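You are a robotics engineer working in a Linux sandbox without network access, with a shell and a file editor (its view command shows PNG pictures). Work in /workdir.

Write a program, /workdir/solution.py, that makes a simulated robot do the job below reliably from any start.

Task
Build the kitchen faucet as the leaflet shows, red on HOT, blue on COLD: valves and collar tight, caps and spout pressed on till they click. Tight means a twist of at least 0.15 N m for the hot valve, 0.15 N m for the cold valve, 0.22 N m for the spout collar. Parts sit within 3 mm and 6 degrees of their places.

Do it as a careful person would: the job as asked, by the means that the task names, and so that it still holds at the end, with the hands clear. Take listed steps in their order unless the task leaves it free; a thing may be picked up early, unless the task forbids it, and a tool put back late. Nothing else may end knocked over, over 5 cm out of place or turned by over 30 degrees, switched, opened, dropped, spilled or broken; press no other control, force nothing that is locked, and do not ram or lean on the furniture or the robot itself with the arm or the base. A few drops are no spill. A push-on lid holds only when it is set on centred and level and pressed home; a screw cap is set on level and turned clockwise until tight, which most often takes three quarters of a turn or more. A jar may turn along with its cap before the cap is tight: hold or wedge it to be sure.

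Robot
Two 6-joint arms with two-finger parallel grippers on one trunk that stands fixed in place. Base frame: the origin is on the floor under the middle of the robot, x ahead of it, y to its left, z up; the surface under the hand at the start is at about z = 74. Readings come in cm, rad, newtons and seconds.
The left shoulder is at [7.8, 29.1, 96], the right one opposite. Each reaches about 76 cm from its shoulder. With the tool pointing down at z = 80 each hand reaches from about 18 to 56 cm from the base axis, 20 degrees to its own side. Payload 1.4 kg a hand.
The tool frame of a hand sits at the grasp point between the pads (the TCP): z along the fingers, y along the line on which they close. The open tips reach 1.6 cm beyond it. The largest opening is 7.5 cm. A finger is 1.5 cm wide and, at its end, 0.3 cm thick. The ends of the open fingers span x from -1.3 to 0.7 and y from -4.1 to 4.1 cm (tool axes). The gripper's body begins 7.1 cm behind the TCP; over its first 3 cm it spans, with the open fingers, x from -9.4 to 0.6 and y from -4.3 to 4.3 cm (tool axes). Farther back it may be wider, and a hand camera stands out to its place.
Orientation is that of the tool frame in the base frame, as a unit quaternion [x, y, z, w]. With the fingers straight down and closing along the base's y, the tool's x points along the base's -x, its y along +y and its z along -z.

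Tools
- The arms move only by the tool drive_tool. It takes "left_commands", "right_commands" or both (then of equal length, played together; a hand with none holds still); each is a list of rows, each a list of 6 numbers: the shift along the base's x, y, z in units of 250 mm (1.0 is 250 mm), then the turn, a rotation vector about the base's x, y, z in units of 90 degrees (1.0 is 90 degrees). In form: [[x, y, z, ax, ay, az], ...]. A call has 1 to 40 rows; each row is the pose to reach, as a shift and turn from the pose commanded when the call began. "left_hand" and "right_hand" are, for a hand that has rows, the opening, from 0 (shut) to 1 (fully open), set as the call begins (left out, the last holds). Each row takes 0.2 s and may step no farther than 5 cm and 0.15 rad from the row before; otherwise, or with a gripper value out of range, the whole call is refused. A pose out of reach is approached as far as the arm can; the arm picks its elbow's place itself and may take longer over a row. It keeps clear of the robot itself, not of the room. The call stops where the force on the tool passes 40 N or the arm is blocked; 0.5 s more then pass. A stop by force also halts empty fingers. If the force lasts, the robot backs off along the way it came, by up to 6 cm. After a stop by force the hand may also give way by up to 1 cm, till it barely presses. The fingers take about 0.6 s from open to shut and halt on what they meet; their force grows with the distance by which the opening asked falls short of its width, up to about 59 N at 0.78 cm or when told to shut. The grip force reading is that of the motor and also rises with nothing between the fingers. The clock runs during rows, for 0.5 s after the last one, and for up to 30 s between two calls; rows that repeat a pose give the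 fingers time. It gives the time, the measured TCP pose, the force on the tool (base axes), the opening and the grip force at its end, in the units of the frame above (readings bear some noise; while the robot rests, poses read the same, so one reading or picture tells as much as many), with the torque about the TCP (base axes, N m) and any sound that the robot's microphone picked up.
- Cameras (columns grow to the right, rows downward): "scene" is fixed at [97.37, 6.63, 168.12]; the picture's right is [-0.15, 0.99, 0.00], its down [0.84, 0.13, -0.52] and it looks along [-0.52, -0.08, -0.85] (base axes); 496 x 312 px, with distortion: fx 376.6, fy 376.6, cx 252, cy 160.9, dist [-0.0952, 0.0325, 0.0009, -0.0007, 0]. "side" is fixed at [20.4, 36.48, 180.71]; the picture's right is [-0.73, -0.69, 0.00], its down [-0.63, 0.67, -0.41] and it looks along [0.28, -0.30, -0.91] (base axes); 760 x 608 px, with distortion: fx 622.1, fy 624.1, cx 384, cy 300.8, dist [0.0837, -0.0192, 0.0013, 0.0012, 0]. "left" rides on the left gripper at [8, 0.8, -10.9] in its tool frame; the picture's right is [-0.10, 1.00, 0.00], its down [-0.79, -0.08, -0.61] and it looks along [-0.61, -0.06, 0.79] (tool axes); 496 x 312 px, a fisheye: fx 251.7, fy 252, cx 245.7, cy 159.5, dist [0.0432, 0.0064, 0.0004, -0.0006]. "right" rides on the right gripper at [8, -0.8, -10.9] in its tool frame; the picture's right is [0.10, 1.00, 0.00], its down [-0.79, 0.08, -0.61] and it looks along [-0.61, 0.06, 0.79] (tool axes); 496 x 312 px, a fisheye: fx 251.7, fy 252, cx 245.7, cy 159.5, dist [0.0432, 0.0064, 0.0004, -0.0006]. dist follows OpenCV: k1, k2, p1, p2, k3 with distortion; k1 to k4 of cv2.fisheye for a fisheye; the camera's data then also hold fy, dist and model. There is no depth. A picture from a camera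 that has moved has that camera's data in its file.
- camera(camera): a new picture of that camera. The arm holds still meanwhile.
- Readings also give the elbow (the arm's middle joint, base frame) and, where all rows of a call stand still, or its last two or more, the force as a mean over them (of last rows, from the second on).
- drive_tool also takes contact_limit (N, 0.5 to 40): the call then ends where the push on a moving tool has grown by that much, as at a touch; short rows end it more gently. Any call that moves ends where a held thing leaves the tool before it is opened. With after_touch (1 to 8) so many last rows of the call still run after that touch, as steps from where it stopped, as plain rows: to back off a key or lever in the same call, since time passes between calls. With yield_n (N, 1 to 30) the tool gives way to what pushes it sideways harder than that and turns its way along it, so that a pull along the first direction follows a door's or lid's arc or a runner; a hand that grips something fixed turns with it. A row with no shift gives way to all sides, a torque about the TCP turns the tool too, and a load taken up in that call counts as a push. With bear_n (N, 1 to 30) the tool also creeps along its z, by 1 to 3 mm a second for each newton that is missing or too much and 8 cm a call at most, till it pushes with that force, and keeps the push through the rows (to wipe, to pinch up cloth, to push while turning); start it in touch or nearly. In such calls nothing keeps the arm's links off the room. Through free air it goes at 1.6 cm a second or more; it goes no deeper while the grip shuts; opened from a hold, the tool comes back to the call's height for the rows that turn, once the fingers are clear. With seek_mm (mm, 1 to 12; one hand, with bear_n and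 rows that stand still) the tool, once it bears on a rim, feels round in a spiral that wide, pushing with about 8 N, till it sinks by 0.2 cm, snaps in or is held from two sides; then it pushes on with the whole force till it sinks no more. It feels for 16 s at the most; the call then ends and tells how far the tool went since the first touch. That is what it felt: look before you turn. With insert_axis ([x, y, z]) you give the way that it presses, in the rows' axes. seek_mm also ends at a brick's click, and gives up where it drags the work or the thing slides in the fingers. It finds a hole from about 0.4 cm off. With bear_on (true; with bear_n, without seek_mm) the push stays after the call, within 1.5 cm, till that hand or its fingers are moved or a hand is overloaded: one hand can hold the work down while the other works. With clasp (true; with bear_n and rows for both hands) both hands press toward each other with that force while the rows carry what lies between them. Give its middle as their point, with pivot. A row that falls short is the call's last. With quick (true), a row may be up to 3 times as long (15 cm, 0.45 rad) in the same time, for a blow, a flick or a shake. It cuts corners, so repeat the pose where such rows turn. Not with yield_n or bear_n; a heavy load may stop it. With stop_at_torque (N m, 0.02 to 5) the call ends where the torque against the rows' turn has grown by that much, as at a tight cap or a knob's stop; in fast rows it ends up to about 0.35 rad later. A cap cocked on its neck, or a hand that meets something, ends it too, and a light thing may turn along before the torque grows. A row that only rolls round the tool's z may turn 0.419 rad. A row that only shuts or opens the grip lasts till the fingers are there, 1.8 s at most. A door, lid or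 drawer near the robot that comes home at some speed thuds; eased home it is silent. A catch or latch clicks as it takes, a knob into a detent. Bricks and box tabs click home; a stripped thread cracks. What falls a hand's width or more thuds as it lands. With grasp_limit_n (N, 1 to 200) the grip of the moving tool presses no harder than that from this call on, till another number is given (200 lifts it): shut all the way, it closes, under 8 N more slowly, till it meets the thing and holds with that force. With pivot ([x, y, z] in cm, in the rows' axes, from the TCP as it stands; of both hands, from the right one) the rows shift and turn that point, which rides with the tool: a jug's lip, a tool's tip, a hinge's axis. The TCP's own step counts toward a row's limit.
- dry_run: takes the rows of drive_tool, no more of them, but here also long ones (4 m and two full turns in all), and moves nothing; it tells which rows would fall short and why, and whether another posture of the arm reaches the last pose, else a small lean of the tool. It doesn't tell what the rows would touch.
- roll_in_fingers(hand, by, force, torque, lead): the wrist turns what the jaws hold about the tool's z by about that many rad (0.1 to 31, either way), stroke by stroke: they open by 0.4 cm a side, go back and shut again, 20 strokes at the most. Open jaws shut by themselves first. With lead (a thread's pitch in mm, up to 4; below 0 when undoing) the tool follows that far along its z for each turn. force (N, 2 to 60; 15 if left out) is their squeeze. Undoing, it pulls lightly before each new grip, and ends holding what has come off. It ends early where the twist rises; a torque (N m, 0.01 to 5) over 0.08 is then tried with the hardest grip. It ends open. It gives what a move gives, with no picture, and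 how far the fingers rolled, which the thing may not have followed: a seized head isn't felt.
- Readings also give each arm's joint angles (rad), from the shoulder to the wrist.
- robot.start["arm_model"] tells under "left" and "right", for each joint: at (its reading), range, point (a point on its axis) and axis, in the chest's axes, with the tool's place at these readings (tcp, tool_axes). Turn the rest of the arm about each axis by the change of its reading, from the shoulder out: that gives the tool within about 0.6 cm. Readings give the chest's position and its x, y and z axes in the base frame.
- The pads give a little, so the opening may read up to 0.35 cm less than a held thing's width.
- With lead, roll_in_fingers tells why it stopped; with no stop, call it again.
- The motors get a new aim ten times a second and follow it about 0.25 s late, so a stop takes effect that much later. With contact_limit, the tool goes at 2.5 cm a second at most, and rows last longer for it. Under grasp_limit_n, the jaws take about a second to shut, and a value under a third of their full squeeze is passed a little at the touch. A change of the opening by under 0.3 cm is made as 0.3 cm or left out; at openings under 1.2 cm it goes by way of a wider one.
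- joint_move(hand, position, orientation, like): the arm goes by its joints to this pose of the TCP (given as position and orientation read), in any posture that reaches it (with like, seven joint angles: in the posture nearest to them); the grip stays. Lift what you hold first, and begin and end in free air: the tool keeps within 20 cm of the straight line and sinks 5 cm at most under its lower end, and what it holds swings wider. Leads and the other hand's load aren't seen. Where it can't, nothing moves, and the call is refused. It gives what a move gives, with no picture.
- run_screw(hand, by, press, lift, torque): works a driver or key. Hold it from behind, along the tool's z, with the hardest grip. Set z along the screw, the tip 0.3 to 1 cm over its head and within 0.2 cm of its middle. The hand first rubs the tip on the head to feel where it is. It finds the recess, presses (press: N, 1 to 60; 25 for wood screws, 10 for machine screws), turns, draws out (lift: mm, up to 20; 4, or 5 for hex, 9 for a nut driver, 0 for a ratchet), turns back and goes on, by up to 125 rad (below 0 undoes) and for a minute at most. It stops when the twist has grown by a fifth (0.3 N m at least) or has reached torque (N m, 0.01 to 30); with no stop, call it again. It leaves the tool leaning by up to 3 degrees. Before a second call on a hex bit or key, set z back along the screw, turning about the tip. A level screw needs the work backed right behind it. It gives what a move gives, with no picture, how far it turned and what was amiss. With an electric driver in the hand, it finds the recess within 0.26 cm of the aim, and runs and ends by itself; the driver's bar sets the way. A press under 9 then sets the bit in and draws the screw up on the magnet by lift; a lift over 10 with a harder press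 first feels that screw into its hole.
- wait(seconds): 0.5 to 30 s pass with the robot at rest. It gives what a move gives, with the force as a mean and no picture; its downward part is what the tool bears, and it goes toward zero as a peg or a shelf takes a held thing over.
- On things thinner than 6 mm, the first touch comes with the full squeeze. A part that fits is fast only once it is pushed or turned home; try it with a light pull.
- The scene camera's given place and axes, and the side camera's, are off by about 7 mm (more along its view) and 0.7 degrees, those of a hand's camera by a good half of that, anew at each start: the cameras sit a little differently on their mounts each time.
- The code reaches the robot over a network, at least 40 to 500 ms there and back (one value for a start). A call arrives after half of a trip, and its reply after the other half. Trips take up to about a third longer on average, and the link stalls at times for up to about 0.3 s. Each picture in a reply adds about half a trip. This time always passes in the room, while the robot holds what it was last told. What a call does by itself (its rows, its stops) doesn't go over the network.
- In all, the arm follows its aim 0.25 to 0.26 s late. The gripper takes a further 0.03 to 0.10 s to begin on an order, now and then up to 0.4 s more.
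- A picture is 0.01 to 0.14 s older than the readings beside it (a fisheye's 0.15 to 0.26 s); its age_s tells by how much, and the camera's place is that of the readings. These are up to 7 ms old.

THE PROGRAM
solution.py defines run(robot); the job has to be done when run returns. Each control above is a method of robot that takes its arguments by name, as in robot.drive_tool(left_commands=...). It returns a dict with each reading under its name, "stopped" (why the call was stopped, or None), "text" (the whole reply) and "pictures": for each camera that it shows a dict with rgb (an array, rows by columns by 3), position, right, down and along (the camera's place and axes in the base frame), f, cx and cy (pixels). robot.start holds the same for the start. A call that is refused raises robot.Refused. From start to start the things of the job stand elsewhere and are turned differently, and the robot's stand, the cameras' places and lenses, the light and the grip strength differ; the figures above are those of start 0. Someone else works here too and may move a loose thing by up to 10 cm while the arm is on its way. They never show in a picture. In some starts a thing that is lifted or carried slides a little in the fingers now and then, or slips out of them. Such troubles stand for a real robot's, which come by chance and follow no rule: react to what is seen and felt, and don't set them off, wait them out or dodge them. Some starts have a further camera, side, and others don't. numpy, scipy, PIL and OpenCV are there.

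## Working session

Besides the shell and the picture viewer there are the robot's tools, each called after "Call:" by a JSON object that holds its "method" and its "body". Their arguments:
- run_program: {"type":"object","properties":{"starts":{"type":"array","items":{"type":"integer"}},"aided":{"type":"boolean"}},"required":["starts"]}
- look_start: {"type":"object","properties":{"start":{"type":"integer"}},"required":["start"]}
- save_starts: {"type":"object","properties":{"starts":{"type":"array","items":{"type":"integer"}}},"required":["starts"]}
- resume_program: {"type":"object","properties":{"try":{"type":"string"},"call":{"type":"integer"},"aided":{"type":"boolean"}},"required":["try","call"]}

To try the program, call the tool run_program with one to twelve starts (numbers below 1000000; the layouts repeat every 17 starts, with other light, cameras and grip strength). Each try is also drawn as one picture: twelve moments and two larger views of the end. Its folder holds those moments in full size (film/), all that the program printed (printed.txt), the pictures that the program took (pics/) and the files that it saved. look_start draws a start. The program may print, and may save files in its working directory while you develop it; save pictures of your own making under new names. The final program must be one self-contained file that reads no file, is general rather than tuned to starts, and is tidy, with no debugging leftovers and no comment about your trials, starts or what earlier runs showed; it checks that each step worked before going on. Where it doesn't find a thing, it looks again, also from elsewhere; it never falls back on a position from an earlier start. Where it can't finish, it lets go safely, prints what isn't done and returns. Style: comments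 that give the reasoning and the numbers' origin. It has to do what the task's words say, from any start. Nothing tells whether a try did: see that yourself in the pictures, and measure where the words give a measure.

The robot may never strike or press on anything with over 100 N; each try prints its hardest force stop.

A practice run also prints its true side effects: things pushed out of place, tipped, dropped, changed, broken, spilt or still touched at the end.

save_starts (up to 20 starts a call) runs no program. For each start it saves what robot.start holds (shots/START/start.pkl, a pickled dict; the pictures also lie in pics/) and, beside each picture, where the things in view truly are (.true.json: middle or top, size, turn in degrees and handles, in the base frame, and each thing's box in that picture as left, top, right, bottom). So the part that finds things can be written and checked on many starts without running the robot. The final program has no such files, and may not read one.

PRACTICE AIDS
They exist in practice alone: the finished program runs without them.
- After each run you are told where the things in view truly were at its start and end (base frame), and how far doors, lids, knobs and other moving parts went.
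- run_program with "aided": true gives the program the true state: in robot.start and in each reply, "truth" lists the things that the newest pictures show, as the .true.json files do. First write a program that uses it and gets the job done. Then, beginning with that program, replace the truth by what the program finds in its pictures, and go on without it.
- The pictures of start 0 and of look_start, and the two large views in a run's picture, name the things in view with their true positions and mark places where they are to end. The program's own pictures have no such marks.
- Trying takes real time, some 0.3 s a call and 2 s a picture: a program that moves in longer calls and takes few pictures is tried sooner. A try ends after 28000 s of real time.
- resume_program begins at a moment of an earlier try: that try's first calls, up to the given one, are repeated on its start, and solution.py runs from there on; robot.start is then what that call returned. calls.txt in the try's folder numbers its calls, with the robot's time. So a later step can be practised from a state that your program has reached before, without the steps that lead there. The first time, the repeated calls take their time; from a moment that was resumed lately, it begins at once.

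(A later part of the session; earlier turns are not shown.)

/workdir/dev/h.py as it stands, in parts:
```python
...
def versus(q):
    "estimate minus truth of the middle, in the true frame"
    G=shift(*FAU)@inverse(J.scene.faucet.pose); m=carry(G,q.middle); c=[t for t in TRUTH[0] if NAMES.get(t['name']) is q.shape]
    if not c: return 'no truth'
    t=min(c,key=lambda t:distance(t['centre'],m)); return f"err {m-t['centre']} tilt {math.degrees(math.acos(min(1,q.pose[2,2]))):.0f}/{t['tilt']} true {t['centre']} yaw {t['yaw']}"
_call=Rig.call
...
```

Call:
{"method": "run_program", "body": {"starts": [33,34,35,36,37,38,39,40,41,42,43,46], "aided": true}}

```text
start 33: the program ran to its end; ended at 1705 s after 1147 calls; force stops 0; side effects: none; picture: runs/029_start33/film.png
truly, at the start (base frame, cm): jumper washer middle [63.0, 21.3, 75.4], turned 58.0 degrees; valve shroud middle [39.8, 21.9, 76.6], turned -68.0 degrees; cross handle middle [41.3, -6.4, 74.8], turned 2.0 degrees; jumper washer middle [43.5, 29.5, 75.4], turned 111.0 degrees; valve shroud middle [41.1, 37.3, 76.6], turned 41.0 degrees; cross handle middle [33.6, -15.6, 74.8], turned -58.0 degrees; spout seal middle [32.7, -2.6, 74.2], turned -7.0 degrees; hot valve middle [54.5, 45.5, 75.3], turned 36.0 degrees; hot index cap middle [67.2, -10.7, 74.8], turned 96.0 degrees; cold valve middle [29.0, 20.0, 75.3], turned -94.0 degrees; cold index cap middle [39.1, 1.7, 74.8], turned 163.0 degrees; spout collar middle [39.6, 14.5, 75.7], turned -124.0 degrees; swan neck spout middle [56.9, -29.4, 83.5], turned -72.0 degrees; spout board middle [55.2, -26.8, 75.6], turned -72.0 degrees; valve board middle [56.5, 34.0, 75.2], turned -90.0 degrees
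truly, at the end (base frame, cm): jumper washer middle [53.5, -5.1, 80.2], turned 41.0 degrees; valve shroud middle [53.5, -5.2, 81.0], turned -83.0 degrees; cross handle middle [53.5, 15.2, 84.4], turned 92.0 degrees; jumper washer middle [53.5, 15.1, 80.2], turned 95.0 degrees; valve shroud middle [53.6, 15.1, 81.0], turned 9.0 degrees; cross handle middle [53.5, -5.2, 84.4], turned -90.0 degrees; spout seal middle [53.5, 5.0, 80.0], turned -40.0 degrees; hot valve middle [53.5, 15.1, 82.8], turned 161.0 degrees; hot index cap middle [53.5, 15.1, 86.0], turned 115.0 degrees; cold valve middle [53.5, -5.2, 82.8], turned 153.0 degrees; cold index cap middle [53.5, -5.2, 86.0], turned 147.0 degrees; spout collar middle [39.6, 14.5, 75.7], turned -124.0 degrees; swan neck spout middle [56.9, -29.4, 83.5], turned -72.0 degrees; spout board middle [55.2, -26.8, 75.6], turned -72.0 degrees; valve board middle [56.5, 34.0, 75.2], turned -90.0 degrees
Setback: the shroud doesn't show where it should
Setback: the hot cap doesn't sit well
Setback: the seal doesn't sit well
Setback: the seal is out of reach
Setback: the seal is out of reach
Setback: the seal is out of reach
Setback: the seal is out of reach
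Setback: the seal is out of reach
Setback: the seal is out of reach
Giving up: it went wrong too often
Not done: seal, collar, spout

start 34: the program ran to its end; ended at 2390 s after 1301 calls; force stops 0; side effects: none; picture: runs/029_start34/film.png
truly, at the start (base frame, cm): jumper washer middle [47.2, 17.1, 75.4], turned 38.0 degrees; valve shroud middle [60.0, 43.0, 76.6], turned -166.0 degrees; cross handle middle [33.1, -19.2, 74.8], turned -92.0 degrees; jumper washer middle [49.6, 31.9, 75.4], turned 157.0 degrees; valve shroud middle [33.9, 35.2, 76.6], turned 42.0 degrees; cross handle middle [63.7, 2.5, 74.8], turned -162.0 degrees; spout seal middle [54.6, -19.0, 74.2], turned -76.0 degrees; hot valve middle [69.2, 14.2, 75.3], turned 27.0 degrees; hot index cap middle [58.4, -18.9, 74.8], turned 150.0 degrees; cold valve middle [29.1, 17.0, 75.3], turned 100.0 degrees; cold index cap middle [32.6, -4.6, 74.8], turned 77.0 degrees; spout collar middle [40.0, 24.6, 75.7], turned -15.0 degrees; swan neck spout middle [60.7, -36.0, 83.5], turned -78.0 degrees; valve board middle [56.5, 29.0, 75.2], turned -90.0 degrees
truly, at the end (base frame, cm): jumper washer middle [53.4, -10.1, 80.2], turned 9.0 degrees; valve shroud middle [53.5, 10.2, 81.0], turned 164.0 degrees; cross handle middle [53.5, -10.2, 84.4], turned -88.0 degrees; jumper washer middle [53.5, 10.1, 80.2], turned 124.0 degrees; valve shroud middle [53.5, -10.2, 81.0], turned -61.0 degrees; cross handle middle [53.5, 10.1, 84.4], turned -179.0 degrees; spout seal middle [53.5, 0.0, 78.6], turned -55.0 degrees; hot valve middle [53.5, 10.1, 82.8], turned 128.0 degrees; hot index cap middle [53.5, 10.1, 86.0], turned 180.0 degrees; cold index cap middle [53.5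, -10.2, 86.0], turned 61.0 degrees; spout collar middle [53.5, 0.0, 81.3], turned 151.0 degrees; swan neck spout middle [48.0, -0.3, 90.1], turned -87.0 degrees; valve board middle [56.5, 29.0, 75.2], turned -90.0 degrees; spout board middle [59.0, -33.2, 75.6], turned -78.0 degrees
truly, parts that move: tea box lid turns from 0 (shut) to 150 (open) degrees: -0 at the start, -0 to -0 on the way, -0 at the end
Setback: the fingers didn't catch the hot valve
Setback: stopped in row 15 (left hand): the held thing left the tool; the commanded pose i
The faucet is built.

start 35: the program ran to its end; ended at 1749 s after 1153 calls; force stops 0; side effects: mixer collar on the floor; picture: runs/029_start35/film.png
truly, at the start (base frame, cm): jumper washer middle [34.0, 16.5, 75.4], turned -165.0 degrees; valve shroud middle [40.5, 27.2, 76.6], turned -21.0 degrees; cross handle middle [37.8, -12.5, 74.8], turned -20.0 degrees; jumper washer middle [68.9, 29.7, 75.4], turned -19.0 degrees; valve shroud middle [37.7, 40.7, 76.6], turned 148.0 degrees; cross handle middle [28.1, 0.1, 74.8], turned -65.0 degrees; spout seal middle [52.1, -17.0, 74.2], turned 128.0 degrees; hot valve middle [39.9, -1.2, 75.3], turned -71.0 degrees; hot index cap middle [35.3, 8.7, 74.8], turned -102.0 degrees; cold valve middle [32.4, 23.8, 75.3], turned 109.0 degrees; cold index cap middle [41.8, 18.1, 74.8], turned 132.0 degrees; spout collar middle [27.0, -11.0, 75.7], turned 59.0 degrees; swan neck spout middle [44.0, -35.0, 83.5], turned -87.0 degrees; spout board middle [43.0, -32.0, 75.6], turned -87.0 degrees; valve board middle [51.5, 29.0, 75.2], turned -90.0 degrees
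truly, at the end (base frame, cm): jumper washer middle [48.6, -10.2, 80.2], turned 171.0 degrees; valve shroud middle [48.5, -10.2, 81.0], turned -63.0 degrees; cross handle middle [48.5, -10.2, 84.4], turned -1.0 degrees; jumper washer middle [48.5, 10.1, 80.2], turned -47.0 degrees; valve shroud middle [48.6, 10.1, 81.0], turned 105.0 degrees; cross handle middle [48.5, 10.2, 84.4], turned -1.0 degrees; spout seal middle [48.5, 0.0, 78.6], turned -158.0 degrees; hot valve middle [48.5, 10.2, 82.8], turned -45.0 degrees; hot index cap middle [48.5, 10.2, 86.0], turned -99.0 degrees; cold valve middle [48.5, -10.2, 82.8], turned 135.0 degrees; cold index cap middle [48.5, -10.2, 86.0], turned 91.0 degrees; spout collar middle [16.7, 35.9, 1.7], turned -99.0 degrees; swan neck spout middle [44.0, -35.0, 83.5], turned -87.0 degrees; spout board middle [43.0, -32.0, 75.6], turned -87.0 degrees; valve board middle [51.5, 29.0, 75.2], turned -90.0 degrees
Setback: the cold cap doesn't show where it should
Setback: the cold cap isn't where it was
Setback: stopped in row 17 (right hand): the held thing left the tool; the commanded pose 
Setback: stopped in row 21 (left hand): the held thing left the tool; the commanded pose i
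Giving up: dev: too many searches
Not done: collar, spout

start 36: the program ran to its end; ended at 2566 s after 1601 calls; force stops 0; side effects: mixer spout is still touched; picture: runs/029_start36/film.png
truly, at the start (base frame, cm): jumper washer middle [32.2, 22.0, 75.4], turned -146.0 degrees; valve shroud middle [26.3, 26.6, 76.6], turned -107.0 degrees; cross handle middle [28.0, -5.8, 74.8], turned -90.0 degrees; jumper washer middle [50.6, 3.6, 75.4], turned -127.0 degrees; valve shroud middle [20.5, -4.6, 76.6], turned -111.0 degrees; cross handle middle [26.3, -17.6, 74.8], turned 41.0 degrees; spout seal middle [48.7, -22.4, 74.2], turned 147.0 degrees; hot valve middle [18.4, 14.5, 75.3], turned -132.0 degrees; hot index cap middle [28.4, 2.9, 74.8], turned -91.0 degrees; cold valve middle [47.8, 12.0, 75.3], turned -61.0 degrees; cold index cap middle [21.4, 2.5, 74.8], turned 34.0 degrees; spout collar middle [24.7, -28.2, 75.7], turned -165.0 degrees; swan neck spout middle [41.6, -39.0, 83.5], turned -95.0 degrees; valve board middle [41.5, 24.0, 75.2], turned -90.0 degrees; spout board middle [41.0, -36.0, 75.6], turned -95.0 degrees; faucet leaflet middle [65.6, 2.7, 87.3], turned -88.0 degrees
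truly, at the end (base frame, cm): jumper washer middle [38.4, 5.2, 80.2], turned -160.0 degrees; valve shroud middle [38.5, 5.1, 81.0], turned -76.0 degrees; cross handle middle [38.5, 5.1, 84.4], turned 1.0 degrees; jumper washer middle [38.5, -15.2, 80.2], turned -123.0 degrees; valve shroud middle [38.5, -15.1, 81.0], turned -141.0 degrees; cross handle middle [38.5, -15.2, 84.4], turned 90.0 degrees; spout seal middle [38.5, -5.0, 78.6], turned 144.0 degrees; hot index cap middle [38.5, 5.2, 86.0], turned -75.0 degrees; cold valve middle [38.5, -15.2, 82.8], turned 73.0 degrees; cold index cap middle [38.5, -15.2, 86.0], turned -58.0 degrees; spout collar middle [38.5, -5.0, 81.3], turned 57.0 degrees; swan neck spout middle [24.0, -7.1, 79.3], turned -78.0 degrees; spout board middle [40.9, -35.9, 75.6], turned -95.0 degrees; valve board middle [41.5, 24.0, 75.2], turned -90.0 degrees
Setback: the hot valve doesn't show where it should
Setback: the spout doesn't go in
Giving up: dev: too many searches
Not done: spout

start 37: the program ran to its end; ended at 2066 s after 1200 calls; force stops 0; side effects: none; picture: runs/029_start37/film.png
truly, at the start (base frame, cm): jumper washer middle [31.3, 25.9, 75.4], turned 54.0 degrees; valve shroud middle [55.0, 32.6, 76.6], turned 117.0 degrees; cross handle middle [24.3, -9.7, 74.8], turned -111.0 degrees; jumper washer middle [30.1, 1.4, 75.4], turned 74.0 degrees; valve shroud middle [34.6, 12.1, 76.6], turned 67.0 degrees; cross handle middle [21.6, 1.7, 74.8], turned 96.0 degrees; spout seal middle [38.1, -37.6, 74.2], turned 96.0 degrees; hot valve middle [23.2, 32.3, 75.3], turned -88.0 degrees; hot index cap middle [52.9, 2.0, 74.8], turned -111.0 degrees; cold valve middle [18.9, 23.2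, 75.3], turned -172.0 degrees; cold index cap middle [55.4, -3.6, 74.8], turned 75.0 degrees; spout collar middle [24.8, 11.1, 75.7], turned -111.0 degrees; swan neck spout middle [50.4, -33.5, 83.5], turned -69.0 degrees; spout board middle [48.5, -31.0, 75.6], turned -69.0 degrees; valve board middle [46.5, 24.0, 75.2], turned -90.0 degrees
truly, at the end (base frame, cm): valve shroud middle [43.5, 5.1, 81.0], turned 86.0 degrees; cross handle middle [43.5, -15.2, 84.4], turned -91.0 degrees; jumper washer middle [43.5, -15.1, 80.2], turned 30.0 degrees; valve shroud middle [43.5, -15.2, 81.0], turned 23.0 degrees; cross handle middle [43.5, 5.1, 84.4], turned 90.0 degrees; spout seal middle [43.5, -5.0, 78.6], turned -161.0 degrees; hot valve middle [43.5, 5.2, 82.8], turned 161.0 degrees; hot index cap middle [43.5, 5.2, 86.0], turned -96.0 degrees; cold valve middle [43.5, -15.2, 82.8], turned 135.0 degrees; cold index cap middle [43.5, -15.2, 86.0], turned 76.0 degrees; spout collar middle [43.5, -5.0, 81.3], turned 151.0 degrees; swan neck spout middle [38.0, -5.1, 90.1], turned -89.0 degrees; valve board middle [46.5, 24.0, 75.2], turned -90.0 degrees; spout board middle [48.5, -31.0, 75.6], turned -69.0 degrees
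Setback: no clear way was found
The faucet is built.

start 38: the program ran to its end; ended at 2284 s after 1523 calls; force stops 0; side effects: none; picture: runs/029_start38/film.png
truly, at the start (base frame, cm): jumper washer middle [42.2, 32.3, 75.4], turned -42.0 degrees; valve shroud middle [20.2, 29.6, 76.6], turned -154.0 degrees; cross handle middle [30.8, -10.5, 74.8], turned 91.0 degrees; jumper washer middle [29.0, 23.8, 75.4], turned 175.0 degrees; valve shroud middle [33.4, 0.0, 76.6], turned -96.0 degrees; cross handle middle [28.7, 13.7, 74.8], turned 176.0 degrees; spout seal middle [25.0, -2.7, 74.2], turned -153.0 degrees; hot valve middle [61.9, 40.0, 75.3], turned 169.0 degrees; hot index cap middle [56.9, 5.2, 74.8], turned -58.0 degrees; cold valve middle [58.5, 11.2, 75.3], turned -167.0 degrees; cold index cap middle [20.2, 7.6, 74.8], turned -137.0 degrees; spout collar middle [55.1, 20.5, 75.7], turned -83.0 degrees; swan neck spout middle [39.9, -31.2, 83.5], turned -75.0 degrees; valve board middle [53.6, 34.4, 75.2], turned -105.0 degrees; spout board middle [38.3, -28.5, 75.6], turned -75.0 degrees; faucet leaflet middle [72.1, 11.6, 87.3], turned -94.0 degrees
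truly, at the end (base frame, cm): valve shroud middle [43.5, 15.2, 81.0], turned -168.0 degrees; cross handle middle [43.5, -5.2, 84.4], turned 89.0 degrees; jumper washer middle [43.5, -5.1, 80.2], turned -169.0 degrees; valve shroud middle [43.6, -5.2, 81.0], turned 148.0 degrees; cross handle middle [43.5, 15.2, 84.4], turned -88.0 degrees; spout seal middle [43.5, 5.0, 78.6], turned -121.0 degrees; hot valve middle [43.5, 15.2, 82.8], turned 62.0 degrees; hot index cap middle [43.5, 15.2, 86.0], turned -73.0 degrees; cold valve middle [43.5, -5.2, 82.8], turned 46.0 degrees; cold index cap middle [43.5, -5.2, 86.0], turned 148.0 degrees; spout collar middle [43.5, 5.0, 81.3], turned 134.0 degrees; swan neck spout middle [38.0, 5.0, 90.1], turned -90.0 degrees; spout board middle [38.1, -28.5, 75.6], turned -75.0 degrees; valve board middle [53.6, 34.4, 75.2], turned -105.0 degrees
truly, parts that move: tea box lid turns from 0 (shut) to 150 (open) degrees: -0 at the start, -0 to -0 on the way, -0 at the end
Setback: stopped in row 10 (right hand): the held thing left the tool; the commanded pose 
Setback: the shroud isn't where it was
Setback: the shroud isn't where it was
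Setback: the shroud isn't where it was
Setback: stopped in row 15 (left hand): the held thing left the tool; the commanded pose i
The faucet is built.

start 39: the program ran to its end; ended at 2214 s after 1359 calls; force stops 0; side effects: none; picture: runs/029_start39/film.png
truly, at the start (base frame, cm): jumper washer middle [44.8, 12.0, 75.4], turned 30.0 degrees; valve shroud middle [34.8, 10.8, 76.6], turned -51.0 degrees; cross handle middle [40.2, -16.6, 74.8], turned -163.0 degrees; jumper washer middle [47.6, 30.0, 75.4], turned -95.0 degrees; valve shroud middle [40.4, 24.1, 76.6], turned 156.0 degrees; cross handle middle [44.6, -27.6, 74.8], turned 50.0 degrees; spout seal middle [63.6, -29.9, 75.2], turned -98.0 degrees; hot valve middle [61.5, 32.2, 75.3], turned 141.0 degrees; hot index cap middle [37.0, -34.8, 74.8], turned 173.0 degrees; cold valve middle [29.5, 29.7, 75.3], turned -44.0 degrees; cold index cap middle [61.2, -17.9, 74.8], turned -141.0 degrees; spout collar middle [39.6, -4.1, 75.7], turned -118.0 degrees; swan neck spout middle [67.7, -36.5, 83.5], turned -54.0 degrees; valve board middle [56.5, 24.2, 75.2], turned -83.0 degrees
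truly, at the end (base frame, cm): jumper washer middle [53.5, -15.2, 80.2], turned 0.0 degrees; valve shroud middle [53.5, -15.1, 81.0], turned -96.0 degrees; cross handle middle [53.5, 5.2, 84.4], turned -87.0 degrees; jumper washer middle [53.5, 5.1, 80.2], turned -123.0 degrees; valve shroud middle [53.6, 5.2, 81.0], turned 138.0 degrees; cross handle middle [53.5, -15.2, 84.4], turned 87.0 degrees; spout seal middle [53.5, -5.0, 78.6], turned -77.0 degrees; hot valve middle [53.5, 5.1, 82.8], turned 44.0 degrees; hot index cap middle [53.5, 5.1, 86.0], turned -126.0 degrees; cold valve middle [53.5, -15.2, 82.8], turned 29.0 degrees; cold index cap middle [53.5, -15.2, 86.0], turned -127.0 degrees; spout collar middle [53.5, -5.0, 81.3], turned 86.0 degrees; swan neck spout middle [70.1, -38.4, 83.4], turned -26.0 degrees; valve board middle [56.5, 24.2, 75.2], turned -83.0 degrees
truly, parts that move: tea box lid turns from 0 (shut) to 150 (open) degrees: -0 at the start, -0 to -0 on the way, -0 at the end
Setback: stopped in row 33 (left hand): the held thing left the tool; the commanded pose i
Setback: stopped in row 7 (right hand): the held thing left the tool; the commanded pose i
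Setback: stopped in row 4 (right hand): the held thing left the tool; the commanded pose i
Setback: the spout isn't where it was
Giving up: dev: too many searches
Not done: spout

start 40: the program ran to its end; ended at 2043 s after 1171 calls; force stops 0; side effects: none; picture: runs/029_start40/film.png
truly, at the start (base frame, cm): jumper washer middle [57.0, 44.5, 75.4], turned 66.0 degrees; valve shroud middle [35.1, 39.2, 76.6], turned 4.0 degrees; cross handle middle [36.5, 7.5, 74.8], turned -141.0 degrees; jumper washer middle [42.5, 17.6, 75.4], turned 160.0 degrees; valve shroud middle [46.4, -4.2, 76.6], turned -47.0 degrees; cross handle middle [33.3, -5.7, 74.8], turned 163.0 degrees; spout seal middle [28.7, -19.2, 74.8], turned 45.0 degrees; hot valve middle [64.9, 36.6, 75.3], turned -123.0 degrees; hot index cap middle [43.1, 44.1, 74.8], turned 73.0 degrees; cold valve middle [51.7, 25.9, 75.4], turned -115.0 degrees; cold index cap middle [41.4, 32.8, 74.8], turned 35.0 degrees; spout collar middle [34.5, 27.1, 75.7], turned -7.0 degrees; swan neck spout middle [40.9, -26.7, 83.5], turned -89.0 degrees; spout board middle [40.0, -23.7, 75.6], turned -89.0 degrees; valve board middle [54.8, 33.2, 75.2], turned -96.0 degrees
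truly, at the end (base frame, cm): jumper washer middle [53.5, 15.2, 80.2], turned 36.0 degrees; valve shroud middle [53.5, 15.2, 81.0], turned -28.0 degrees; cross handle middle [53.5, 15.2, 84.4], turned -93.0 degrees; jumper washer middle [53.5, -5.2, 80.2], turned 144.0 degrees; valve shroud middle [53.5, -5.1, 81.0], turned -17.0 degrees; cross handle middle [53.5, -5.2, 84.4], turned 180.0 degrees; spout seal middle [53.5, 5.0, 78.6], turned 100.0 degrees; hot valve middle [53.5, 15.1, 82.8], turned -105.0 degrees; hot index cap middle [53.5, 15.1, 86.0], turned 44.0 degrees; cold valve middle [53.5, -5.2, 82.8], turned 155.0 degrees; cold index cap middle [53.5, -5.2, 86.0], turned 2.0 degrees; spout collar middle [53.5, 5.0, 81.3], turned 163.0 degrees; swan neck spout middle [48.0, 5.0, 90.1], turned -90.0 degrees; spout board middle [39.9, -23.7, 75.6], turned -91.0 degrees; valve board middle [54.8, 33.3, 75.2], turned -96.0 degrees
Setback: the handle doesn't show where it should
The faucet is built.

start 41: the program ran to its end; ended at 1882 s after 1148 calls; force stops 0; side effects: none; picture: runs/029_start41/film.png
truly, at the start (base frame, cm): jumper washer middle [33.4, 24.8, 75.4], turned 8.0 degrees; valve shroud middle [22.2, 10.2, 76.6], turned 2.0 degrees; cross handle middle [51.5, -15.0, 74.8], turned -171.0 degrees; jumper washer middle [31.8, 14.6, 75.4], turned -60.0 degrees; valve shroud middle [32.8, 36.4, 76.6], turned 98.0 degrees; cross handle middle [31.6, -36.7, 74.8], turned 120.0 degrees; spout seal middle [25.3, -23.2, 74.2], turned 2.0 degrees; hot valve middle [39.6, 13.6, 75.3], turned -172.0 degrees; hot index cap middle [19.8, -29.2, 74.8], turned -9.0 degrees; cold valve middle [24.5, 33.4, 75.3],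 turned 115.0 degrees; cold index cap middle [33.6, 7.2, 74.8], turned -135.0 degrees; spout collar middle [33.0, -2.5, 75.7], turned 41.0 degrees; swan neck spout middle [51.5, -39.1, 83.5], turned -90.0 degrees; valve board middle [46.5, 24.0, 75.2], turned -90.0 degrees; spout board middle [50.7, -36.1, 75.6], turned -90.0 degrees; faucet leaflet middle [70.2, 10.1, 87.3], turned -101.0 degrees
truly, at the end (base frame, cm): jumper washer middle [43.5, 5.1, 80.2], turned 6.0 degrees; valve shroud middle [43.5, -15.1, 81.0], turned -46.0 degrees; cross handle middle [43.5, 5.1, 84.4], turned 88.0 degrees; jumper washer middle [43.5, -15.2, 80.2], turned -107.0 degrees; valve shroud middle [43.5, 5.1, 81.0], turned 65.0 degrees; cross handle middle [43.5, -15.2, 84.4], turned 180.0 degrees; spout seal middle [43.5, -5.0, 78.6], turned 4.0 degrees; hot valve middle [43.5, 5.2, 82.8], turned 45.0 degrees; hot index cap middle [43.5, 5.2, 86.0], turned -99.0 degrees; cold valve middle [43.5, -15.2, 82.8], turned -167.0 degrees; cold index cap middle [43.5, -15.2, 86.0], turned -166.0 degrees; spout collar middle [43.5, -5.0, 81.3], turned -15.0 degrees; swan neck spout middle [38.0, -5.2, 90.1], turned -88.0 degrees; valve board middle [46.5, 24.0, 75.2], turned -90.0 degrees; spout board middle [50.7, -36.1, 75.6], turned -90.0 degrees
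Setback: the washer isn't where it was
Setback: stopped in row 3 (right hand): the held thing left the tool; the commanded pose i
The faucet is built.

start 42: the program ran to its end; ended at 3398 s after 2209 calls; force stops 0; side effects: none; picture: runs/029_start42/film.png
truly, at the start (base frame, cm): jumper washer middle [18.7, 13.6, 75.4], turned -109.0 degrees; valve shroud middle [24.8, 47.0, 76.6], turned 26.0 degrees; cross handle middle [25.3, -31.0, 74.8], turned -173.0 degrees; jumper washer middle [23.4, 30.3, 75.4], turned -149.0 degrees; valve shroud middle [25.1, 18.7, 76.6], turned 65.0 degrees; cross handle middle [21.3, -9.8, 74.8], turned -75.0 degrees; spout seal middle [25.7, -7.0, 74.2], turned -61.0 degrees; hot valve middle [49.5, 36.1, 75.3], turned -97.0 degrees; hot index cap middle [24.4, 1.5, 74.8], turned 110.0 degrees; cold valve middle [42.0, 44.6, 75.3], turned 12.0 degrees; cold index cap middle [21.1, 39.2, 74.8], turned -131.0 degrees; spout collar middle [30.3, 8.2, 75.7], turned -168.0 degrees; swan neck spout middle [47.4, -27.2, 83.5], turned -91.0 degrees; valve board middle [41.5, 34.0, 75.2], turned -90.0 degrees; spout board middle [46.6, -24.2, 75.6], turned -91.0 degrees; faucet leaflet middle [65.2, 18.0, 87.3], turned -93.0 degrees
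truly, at the end (base frame, cm): jumper washer middle [38.5, -5.1, 80.2], turned -32.0 degrees; valve shroud middle [38.5, 15.1, 81.0], turned 12.0 degrees; cross handle middle [38.5, -5.1, 84.4], turned -90.0 degrees; jumper washer middle [38.5, 15.1, 80.2], turned -105.0 degrees; valve shroud middle [38.5, -5.1, 81.0], turned 94.0 degrees; cross handle middle [38.5, 15.1, 84.4], turned -179.0 degrees; spout seal middle [38.5, 5.0, 78.6], turned -35.0 degrees; hot valve middle [38.5, 15.2, 82.8], turned 112.0 degrees; hot index cap middle [38.5, 15.2, 86.0], turned 157.0 degrees; cold valve middle [38.5, -5.2, 82.8], turned 30.0 degrees; cold index cap middle [38.5, -5.2, 86.0], turned 50.0 degrees; spout collar middle [38.5, 5.0, 81.3], turned 60.0 degrees; swan neck spout middle [39.4, 0.1, 79.4], turned -89.0 degrees; valve board middle [42.2, 35.9, 75.2], turned -74.0 degrees; spout board middle [46.4, -24.2, 75.6], turned -92.0 degrees
truly, parts that move: tea box lid turns from 0 (shut) to 150 (open) degrees: -0 at the start, -0 to -0 on the way, -0 at the end
Setback: the hot valve doesn't show where it should
Setback: stopped in row 3 (left hand): the held thing left the tool; the commanded pose is
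Setback: stopped in row 35 (left hand): the held thing left the tool; the commanded pose i
Setback: the fingers met something on their way to the cold valve
Setback: the fingers met something on their way to the cold valve
Setback: the fingers met something on their way to the handle
Setback: the fingers met something on their way to the handle
Setback: a pose was out of reach
Setback: a pose was out of reach
Setback: stopped in row 15 (left hand): the held thing left the tool; the commanded pose i
Setback: stopped in row 8 (right hand): the held thing left the tool; the commanded pose i
Setback: the spout doesn't go in
Setback: the fingers met something on their way to the spout
Setback: the spout doesn't sit well
Giving up: dev: too many searches
Not done: spout

start 43: the program ran to its end; ended at 860 s after 512 calls; force stops 0; side effects: none; picture: runs/029_start43/film.png
truly, at the start (base frame, cm): jumper washer middle [50.8, 26.3, 75.4], turned 63.0 degrees; valve shroud middle [65.6, 29.7, 76.6], turned 126.0 degrees; cross handle middle [45.7, 4.2, 74.8], turned -41.0 degrees; jumper washer middle [35.9, 44.5, 75.4], turned -3.0 degrees; valve shroud middle [36.1, 0.7, 76.6], turned -171.0 degrees; cross handle middle [40.1, -9.1, 74.8], turned 46.0 degrees; spout seal middle [64.6, 0.2, 74.2], turned 58.0 degrees; hot valve middle [51.8, 44.4, 76.3], turned 130.0 degrees; hot index cap middle [30.7, 10.0, 74.8], turned 178.0 degrees; cold valve middle [28.9, 32.4, 75.3], turned 156.0 degrees; cold index cap middle [67.1, 15.8, 74.8], turned 175.0 degrees; spout collar middle [37.1, 9.8, 75.7], turned -113.0 degrees; swan neck spout middle [52.7, -29.6, 83.5], turned -105.0 degrees; valve board middle [53.9, 38.6, 75.2], turned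 -110.0 degrees; spout board middle [52.7, -26.5, 75.6], turned -105.0 degrees
truly, at the end (base frame, cm): jumper washer middle [53.5, -5.2, 80.2], turned 31.0 degrees; valve shroud middle [53.5, 15.1, 81.0], turned 112.0 degrees; cross handle middle [45.7, 4.2, 74.8], turned -41.0 degrees; valve shroud middle [29.8, -6.8, 76.6], turned -162.0 degrees; cross handle middle [40.1, -9.1, 74.8], turned 46.0 degrees; spout seal middle [64.6, 0.2, 74.2], turned 58.0 degrees; hot valve middle [53.5, 15.1, 82.8], turned -134.0 degrees; hot index cap middle [30.7, 10.0, 74.8], turned 178.0 degrees; cold valve middle [53.5, -5.2, 82.8], turned -14.0 degrees; cold index cap middle [67.1, 15.8, 74.8], turned 175.0 degrees; spout collar middle [37.1, 9.8, 75.7], turned -113.0 degrees; swan neck spout middle [52.7, -29.6, 83.5], turned -105.0 degrees; spout board middle [52.7, -26.5, 75.6], turned -105.0 degrees; valve board middle [53.9, 38.6, 75.2], turned -110.0 degrees
Setback: the shroud doesn't show where it should
lt']} true {t['centre']} yaw {t['yaw']}"
                                                                                                   ~~~~~~~~~^^^^^^^^^^^^^^^^^^^^
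ValueError: math domain error

start 46: the program ran to its end; ended at 1896 s after 1271 calls; force stops 2, the hardest at 40 N; side effects: none; picture: runs/029_start46/film.png
truly, at the start (base frame, cm): jumper washer middle [37.3, 24.4, 75.4], turned 73.0 degrees; valve shroud middle [39.2, 15.4, 76.6], turned 154.0 degrees; cross handle middle [33.7, -3.9, 74.8], turned -87.0 degrees; jumper washer middle [40.1, 41.8, 75.4], turned 43.0 degrees; valve shroud middle [44.4, 2.9, 76.6], turned 134.0 degrees; cross handle middle [42.5, -9.3, 74.8], turned 22.0 degrees; spout seal middle [48.1, -24.4, 75.2], turned 166.0 degrees; hot valve middle [42.8, 25.8, 75.3], turned 89.0 degrees; hot index cap middle [38.4, 4.3, 74.8], turned 133.0 degrees; cold valve middle [31.1, 16.5, 75.3], turned 171.0 degrees; cold index cap middle [60.7, 22.4, 74.8], turned -74.0 degrees; spout collar middle [65.0, -13.9, 75.7], turned -117.0 degrees; swan neck spout middle [49.3, -31.5, 83.5], turned -86.0 degrees; spout board middle [48.2, -28.6, 75.6], turned -86.0 degrees; valve board middle [56.5, 34.0, 75.2], turned -90.0 degrees
truly, at the end (base frame, cm): valve shroud middle [53.5, 15.1, 81.0], turned 168.0 degrees; cross handle middle [53.5, 15.2, 84.4], turned 1.0 degrees; jumper washer middle [53.6, 15.1, 80.2], turned 13.0 degrees; valve shroud middle [53.5, -5.2, 81.0], turned 116.0 degrees; cross handle middle [53.5, -5.2, 84.4], turned -2.0 degrees; spout seal middle [53.5, 5.0, 78.6], turned -170.0 degrees; hot valve middle [53.5, 15.1, 82.8], turned 164.0 degrees; hot index cap middle [53.5, 15.1, 86.0], turned 162.0 degrees; cold valve middle [53.5, -5.2, 82.8], turned -179.0 degrees; cold index cap middle [53.5, -5.2, 86.0], turned -48.0 degrees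; spout collar middle [53.5, 5.0, 81.3], turned 162.0 degrees; swan neck spout middle [48.0, 5.0, 90.1], turned -90.0 degrees; spout board middle [48.3, -28.5, 75.6], turned -86.0 degrees; valve board middle [56.5, 34.0, 75.2], turned -90.0 degrees
Setback: stopped in row 19 (right hand): the force on the tool passed its limit at 40 N (t
Setback: a pose was out of reach
The faucet is built.
```

```bash
cd /workdir && sed -i 's/math.acos(min(1,q.pose\[2,2\]))/math.acos(np.clip(q.pose[2,2],-1,1))/' dev/h.py; grep -n "STEP spout" -A60 runs/029_start36/log.txt | cut -c1-260
```

```text
169:[1046 1691s] STEP spout
170-[1046 1691s]    next_move spout right grip 0 cost 0.3 tilt 24>23 from [ 42.21 -38.97  83.45] rest None
171-[1052 1702s]    inspect pic 161 0.95 0.35/210 0.42/207 moved [0.02 0.46 0.06] err [0.01 0.17 0.01] tilt 1/1 true [41.6, -39.0, 83.5] yaw -95.0
172-[1052 1702s]    next_move spout right grip 0 cost 0.3 tilt 23>23 from [ 42.23 -38.51  83.51] rest None
173-[1060 1717s]    take pic 162 0.42/207 0.34/210 0.50/148 width 1.73 force 57.1 hold [ 3.78 -0.   15.67]
174-[1069 1735s]    measure pic 165 d 0.56 off [-0.68 -0.03] z 85.42 hold [ 3.9   0.38 15.93] ['0.45/226 0.46/146 0.36/136', '0.48/166 0.49/150 0.36/139'] err [ 0.1   0.26 -0.13] tilt 1/2 true [32.3, -5.4, 94.1] yaw -88.0
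175-[1077 1744s]    measure pic 168 d 0.66 off [-0.61  0.15] z 83.88 hold [ 4.03  0.93 15.98] ['0.45/178 0.39/154 0.36/181'] err [ 0.04  0.45 -0.23] tilt 2/3 true [32.5, -5.6, 92.7] yaw -88.0
176-[1085 1753s]    measure pic 171 d 0.13 off [-0.24 -0.15] z 84.07 hold [ 4.05  0.96 16.05] ['0.45/177 0.30/174 0.36/151'] err [-0.02  0.45 -0.26] tilt 1/3 true [32.9, -5.8, 92.9] yaw -88.0
177-[1097 1765s]    sink 3.48 4.0 84.28/-2 84.03/-1 83.91/-1 83.71/-0 83.43/3 83.40/6 83.39/7 foot [ 0.07 -0.07]
178-[1107 1775s]    sink 3.56 4.0 84.36/-2 84.03/-0 83.94/-1 83.77/-0 83.49/3 83.44/2 83.38/7 foot [ 0.13 -0.06]
179-[1120 1788s]    sink 3.54 4.0 84.34/-2 84.16/-1 83.86/-1 83.72/-1 83.57/-2 83.45/3 83.44/5 foot [-0.12  0.2 ]
180-[1129 1796s]    measure pic 174 d 0.26 off [-0.1   0.05] z 84.39 hold [ 4.01  0.77 15.91] ['0.44/174 0.40/153 0.35/175', '0.47/174 0.40/155 0.42/172'] err [-0.05  0.32 -0.14] tilt 0/4 true [32.9, -5.4, 93.0] yaw -87.0
181-[1137 1805s]    measure pic 177 d 0.19 off [0.01 0.01] z 84.19 hold [ 3.9   0.89 15.9 ] ['0.46/177 0.38/182 0.42/157'] err [ 0.07  0.24 -0.13] tilt 1/4 true [32.9, -5.3, 92.8] yaw -87.0
182-[1148 1816s]    sink 3.46 4.0 84.26/-1 84.11/-1 83.92/-1 83.75/-2 83.67/4 83.61/8 foot [ 0.14 -0.07]
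183-[1162 1830s]    sink 3.44 4.0 84.24/-2 84.21/-2 83.99/-0 83.82/-1 83.64/2 83.61/7 83.58/9 foot [-0.06 -0.23]
184-[1171 1838s]    sink 3.48 4.0 84.28/-3 84.07/-1 83.89/-1 83.64/-1 83.61/5 83.58/7 foot [0.02 0.11]
185-[1180 1847s]    measure pic 180 d 0.10 off [0.12 0.09] z 84.20 hold [ 3.85  0.83 15.87] ['0.44/173 0.40/157 0.35/166', '0.48/162 0.42/155 0.40/174'] err [ 0.03  0.21 -0.03] tilt 1/4 true [33.2, -5.2, 92.8] yaw -87.0
186-[1188 1856s]    measure pic 183 d 0.24 off [-0.3  -0.34] z 83.73 hold [ 3.9   0.77 16.06] ['0.46/175 0.36/182 0.42/161'] err [ 0.    0.41 -0.2 ] tilt 1/4 true [32.8, -5.7, 92.5] yaw -87.0
187-[1196 1865s]    sink 3.46 4.0 84.26/-3 84.06/-2 83.85/-1 83.80/-2 83.53/1 83.50/4 83.43/8 foot [0.22 0.07]
188-[1207 1875s]    sink 3.45 4.0 84.25/-1 84.03/0 83.96/-2 83.66/-0 83.53/2 83.51/5 foot [-0.27 -0.1 ]
189-[1216 1884s]    sink 3.37 4.0 84.17/-2 83.96/-0 83.86/-2 83.73/-2 83.52/1 83.48/6 83.44/8 foot [ 0.04 -0.09]
190-[1225 1894s]    measure pic 186 d 0.13 off [ 0.08 -0.11] z 84.16 hold [ 3.92  0.73 15.95] ['0.47/178 0.44/157 0.32/176', '0.48/167 0.44/161 0.29/180'] err [ 0.02  0.26 -0.21] tilt 0/3 true [33.1, -5.5, 92.9] yaw -87.0
191-[1233 1902s]    measure pic 189 d 0.05 off [-0.06 -0.08] z 83.98 hold [ 3.9   0.71 15.96] ['0.47/175 0.34/176 0.38/153'] err [ 0.02  0.3  -0.18] tilt 0/3 true [33.0, -5.5, 92.7] yaw -87.0
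192-[1243 1913s]    sink 3.50 4.0 84.30/-3 84.11/-2 84.07/-1 83.87/-0 83.68/-1 83.61/4 83.57/6 foot [-0.24  0.1 ]
193-[1256 1926s]    sink 3.48 4.0 84.28/-2 84.01/-0 83.96/0 83.80/-1 83.61/5 83.57/7 83.51/10 foot [ 0.04 -0.2 ]
194-[1267 1937s]    sink 3.49 4.0 84.29/-2 84.13/-0 83.93/-0 83.77/-1 83.60/4 83.55/6 83.52/9 foot [ 0.28 -0.07]
195-[1270 1940s]    insert SETBACK the spout doesn't go in
196-[1270 1940s] >> Setback: the spout doesn't go in
197-[1282 1958s]    sink 2.00 3.0 74.78/-3 74.72/-1 74.53/-1 74.27/-2 74.11/-1 74.02/-2 73.95/9 foot [-7.47 -1.59]
198-[1286 1962s]    set_down ok
199-[1286 1962s]    lay_aside ok
200-[1336 2032s]    search pic 205 for ['spout'] near [25.82 -6.51 82.43] {'reach': np.float64(20.388936422945314)} found [] truth [('swan neck spout', [24.0, -7.4, 79.3], 29)]
201:[1336 2032s] STEP spout
202-[1344 2050s]    check pic 207 BLIND False rating 0.44 0.19/248 0.16/234 off [-1.02 -0.16  0.34] err [ 9.13 -0.67 11.2 ] tilt 4/29 true [24.0, -7.4, 79.3] yaw -84.0
203-[1459 2266s]    search pic 243 for ['spout'] near None {'away': 30.0} found [] truth [('swan neck spout', [24.0, -7.2, 79.3], 29)]
204-[1599 2548s]    search pic 287 for ['spout'] near None {'away': 24.0} found [] truth [('swan neck spout', [24.0, -7.1, 79.3], 31)]
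205-[1599 2548s] >> Giving up: dev: too many searches
206-[1601 2566s] >> Not done: spout
207-[1601 2566s] END cpu 197 MB 324 pics 287
```

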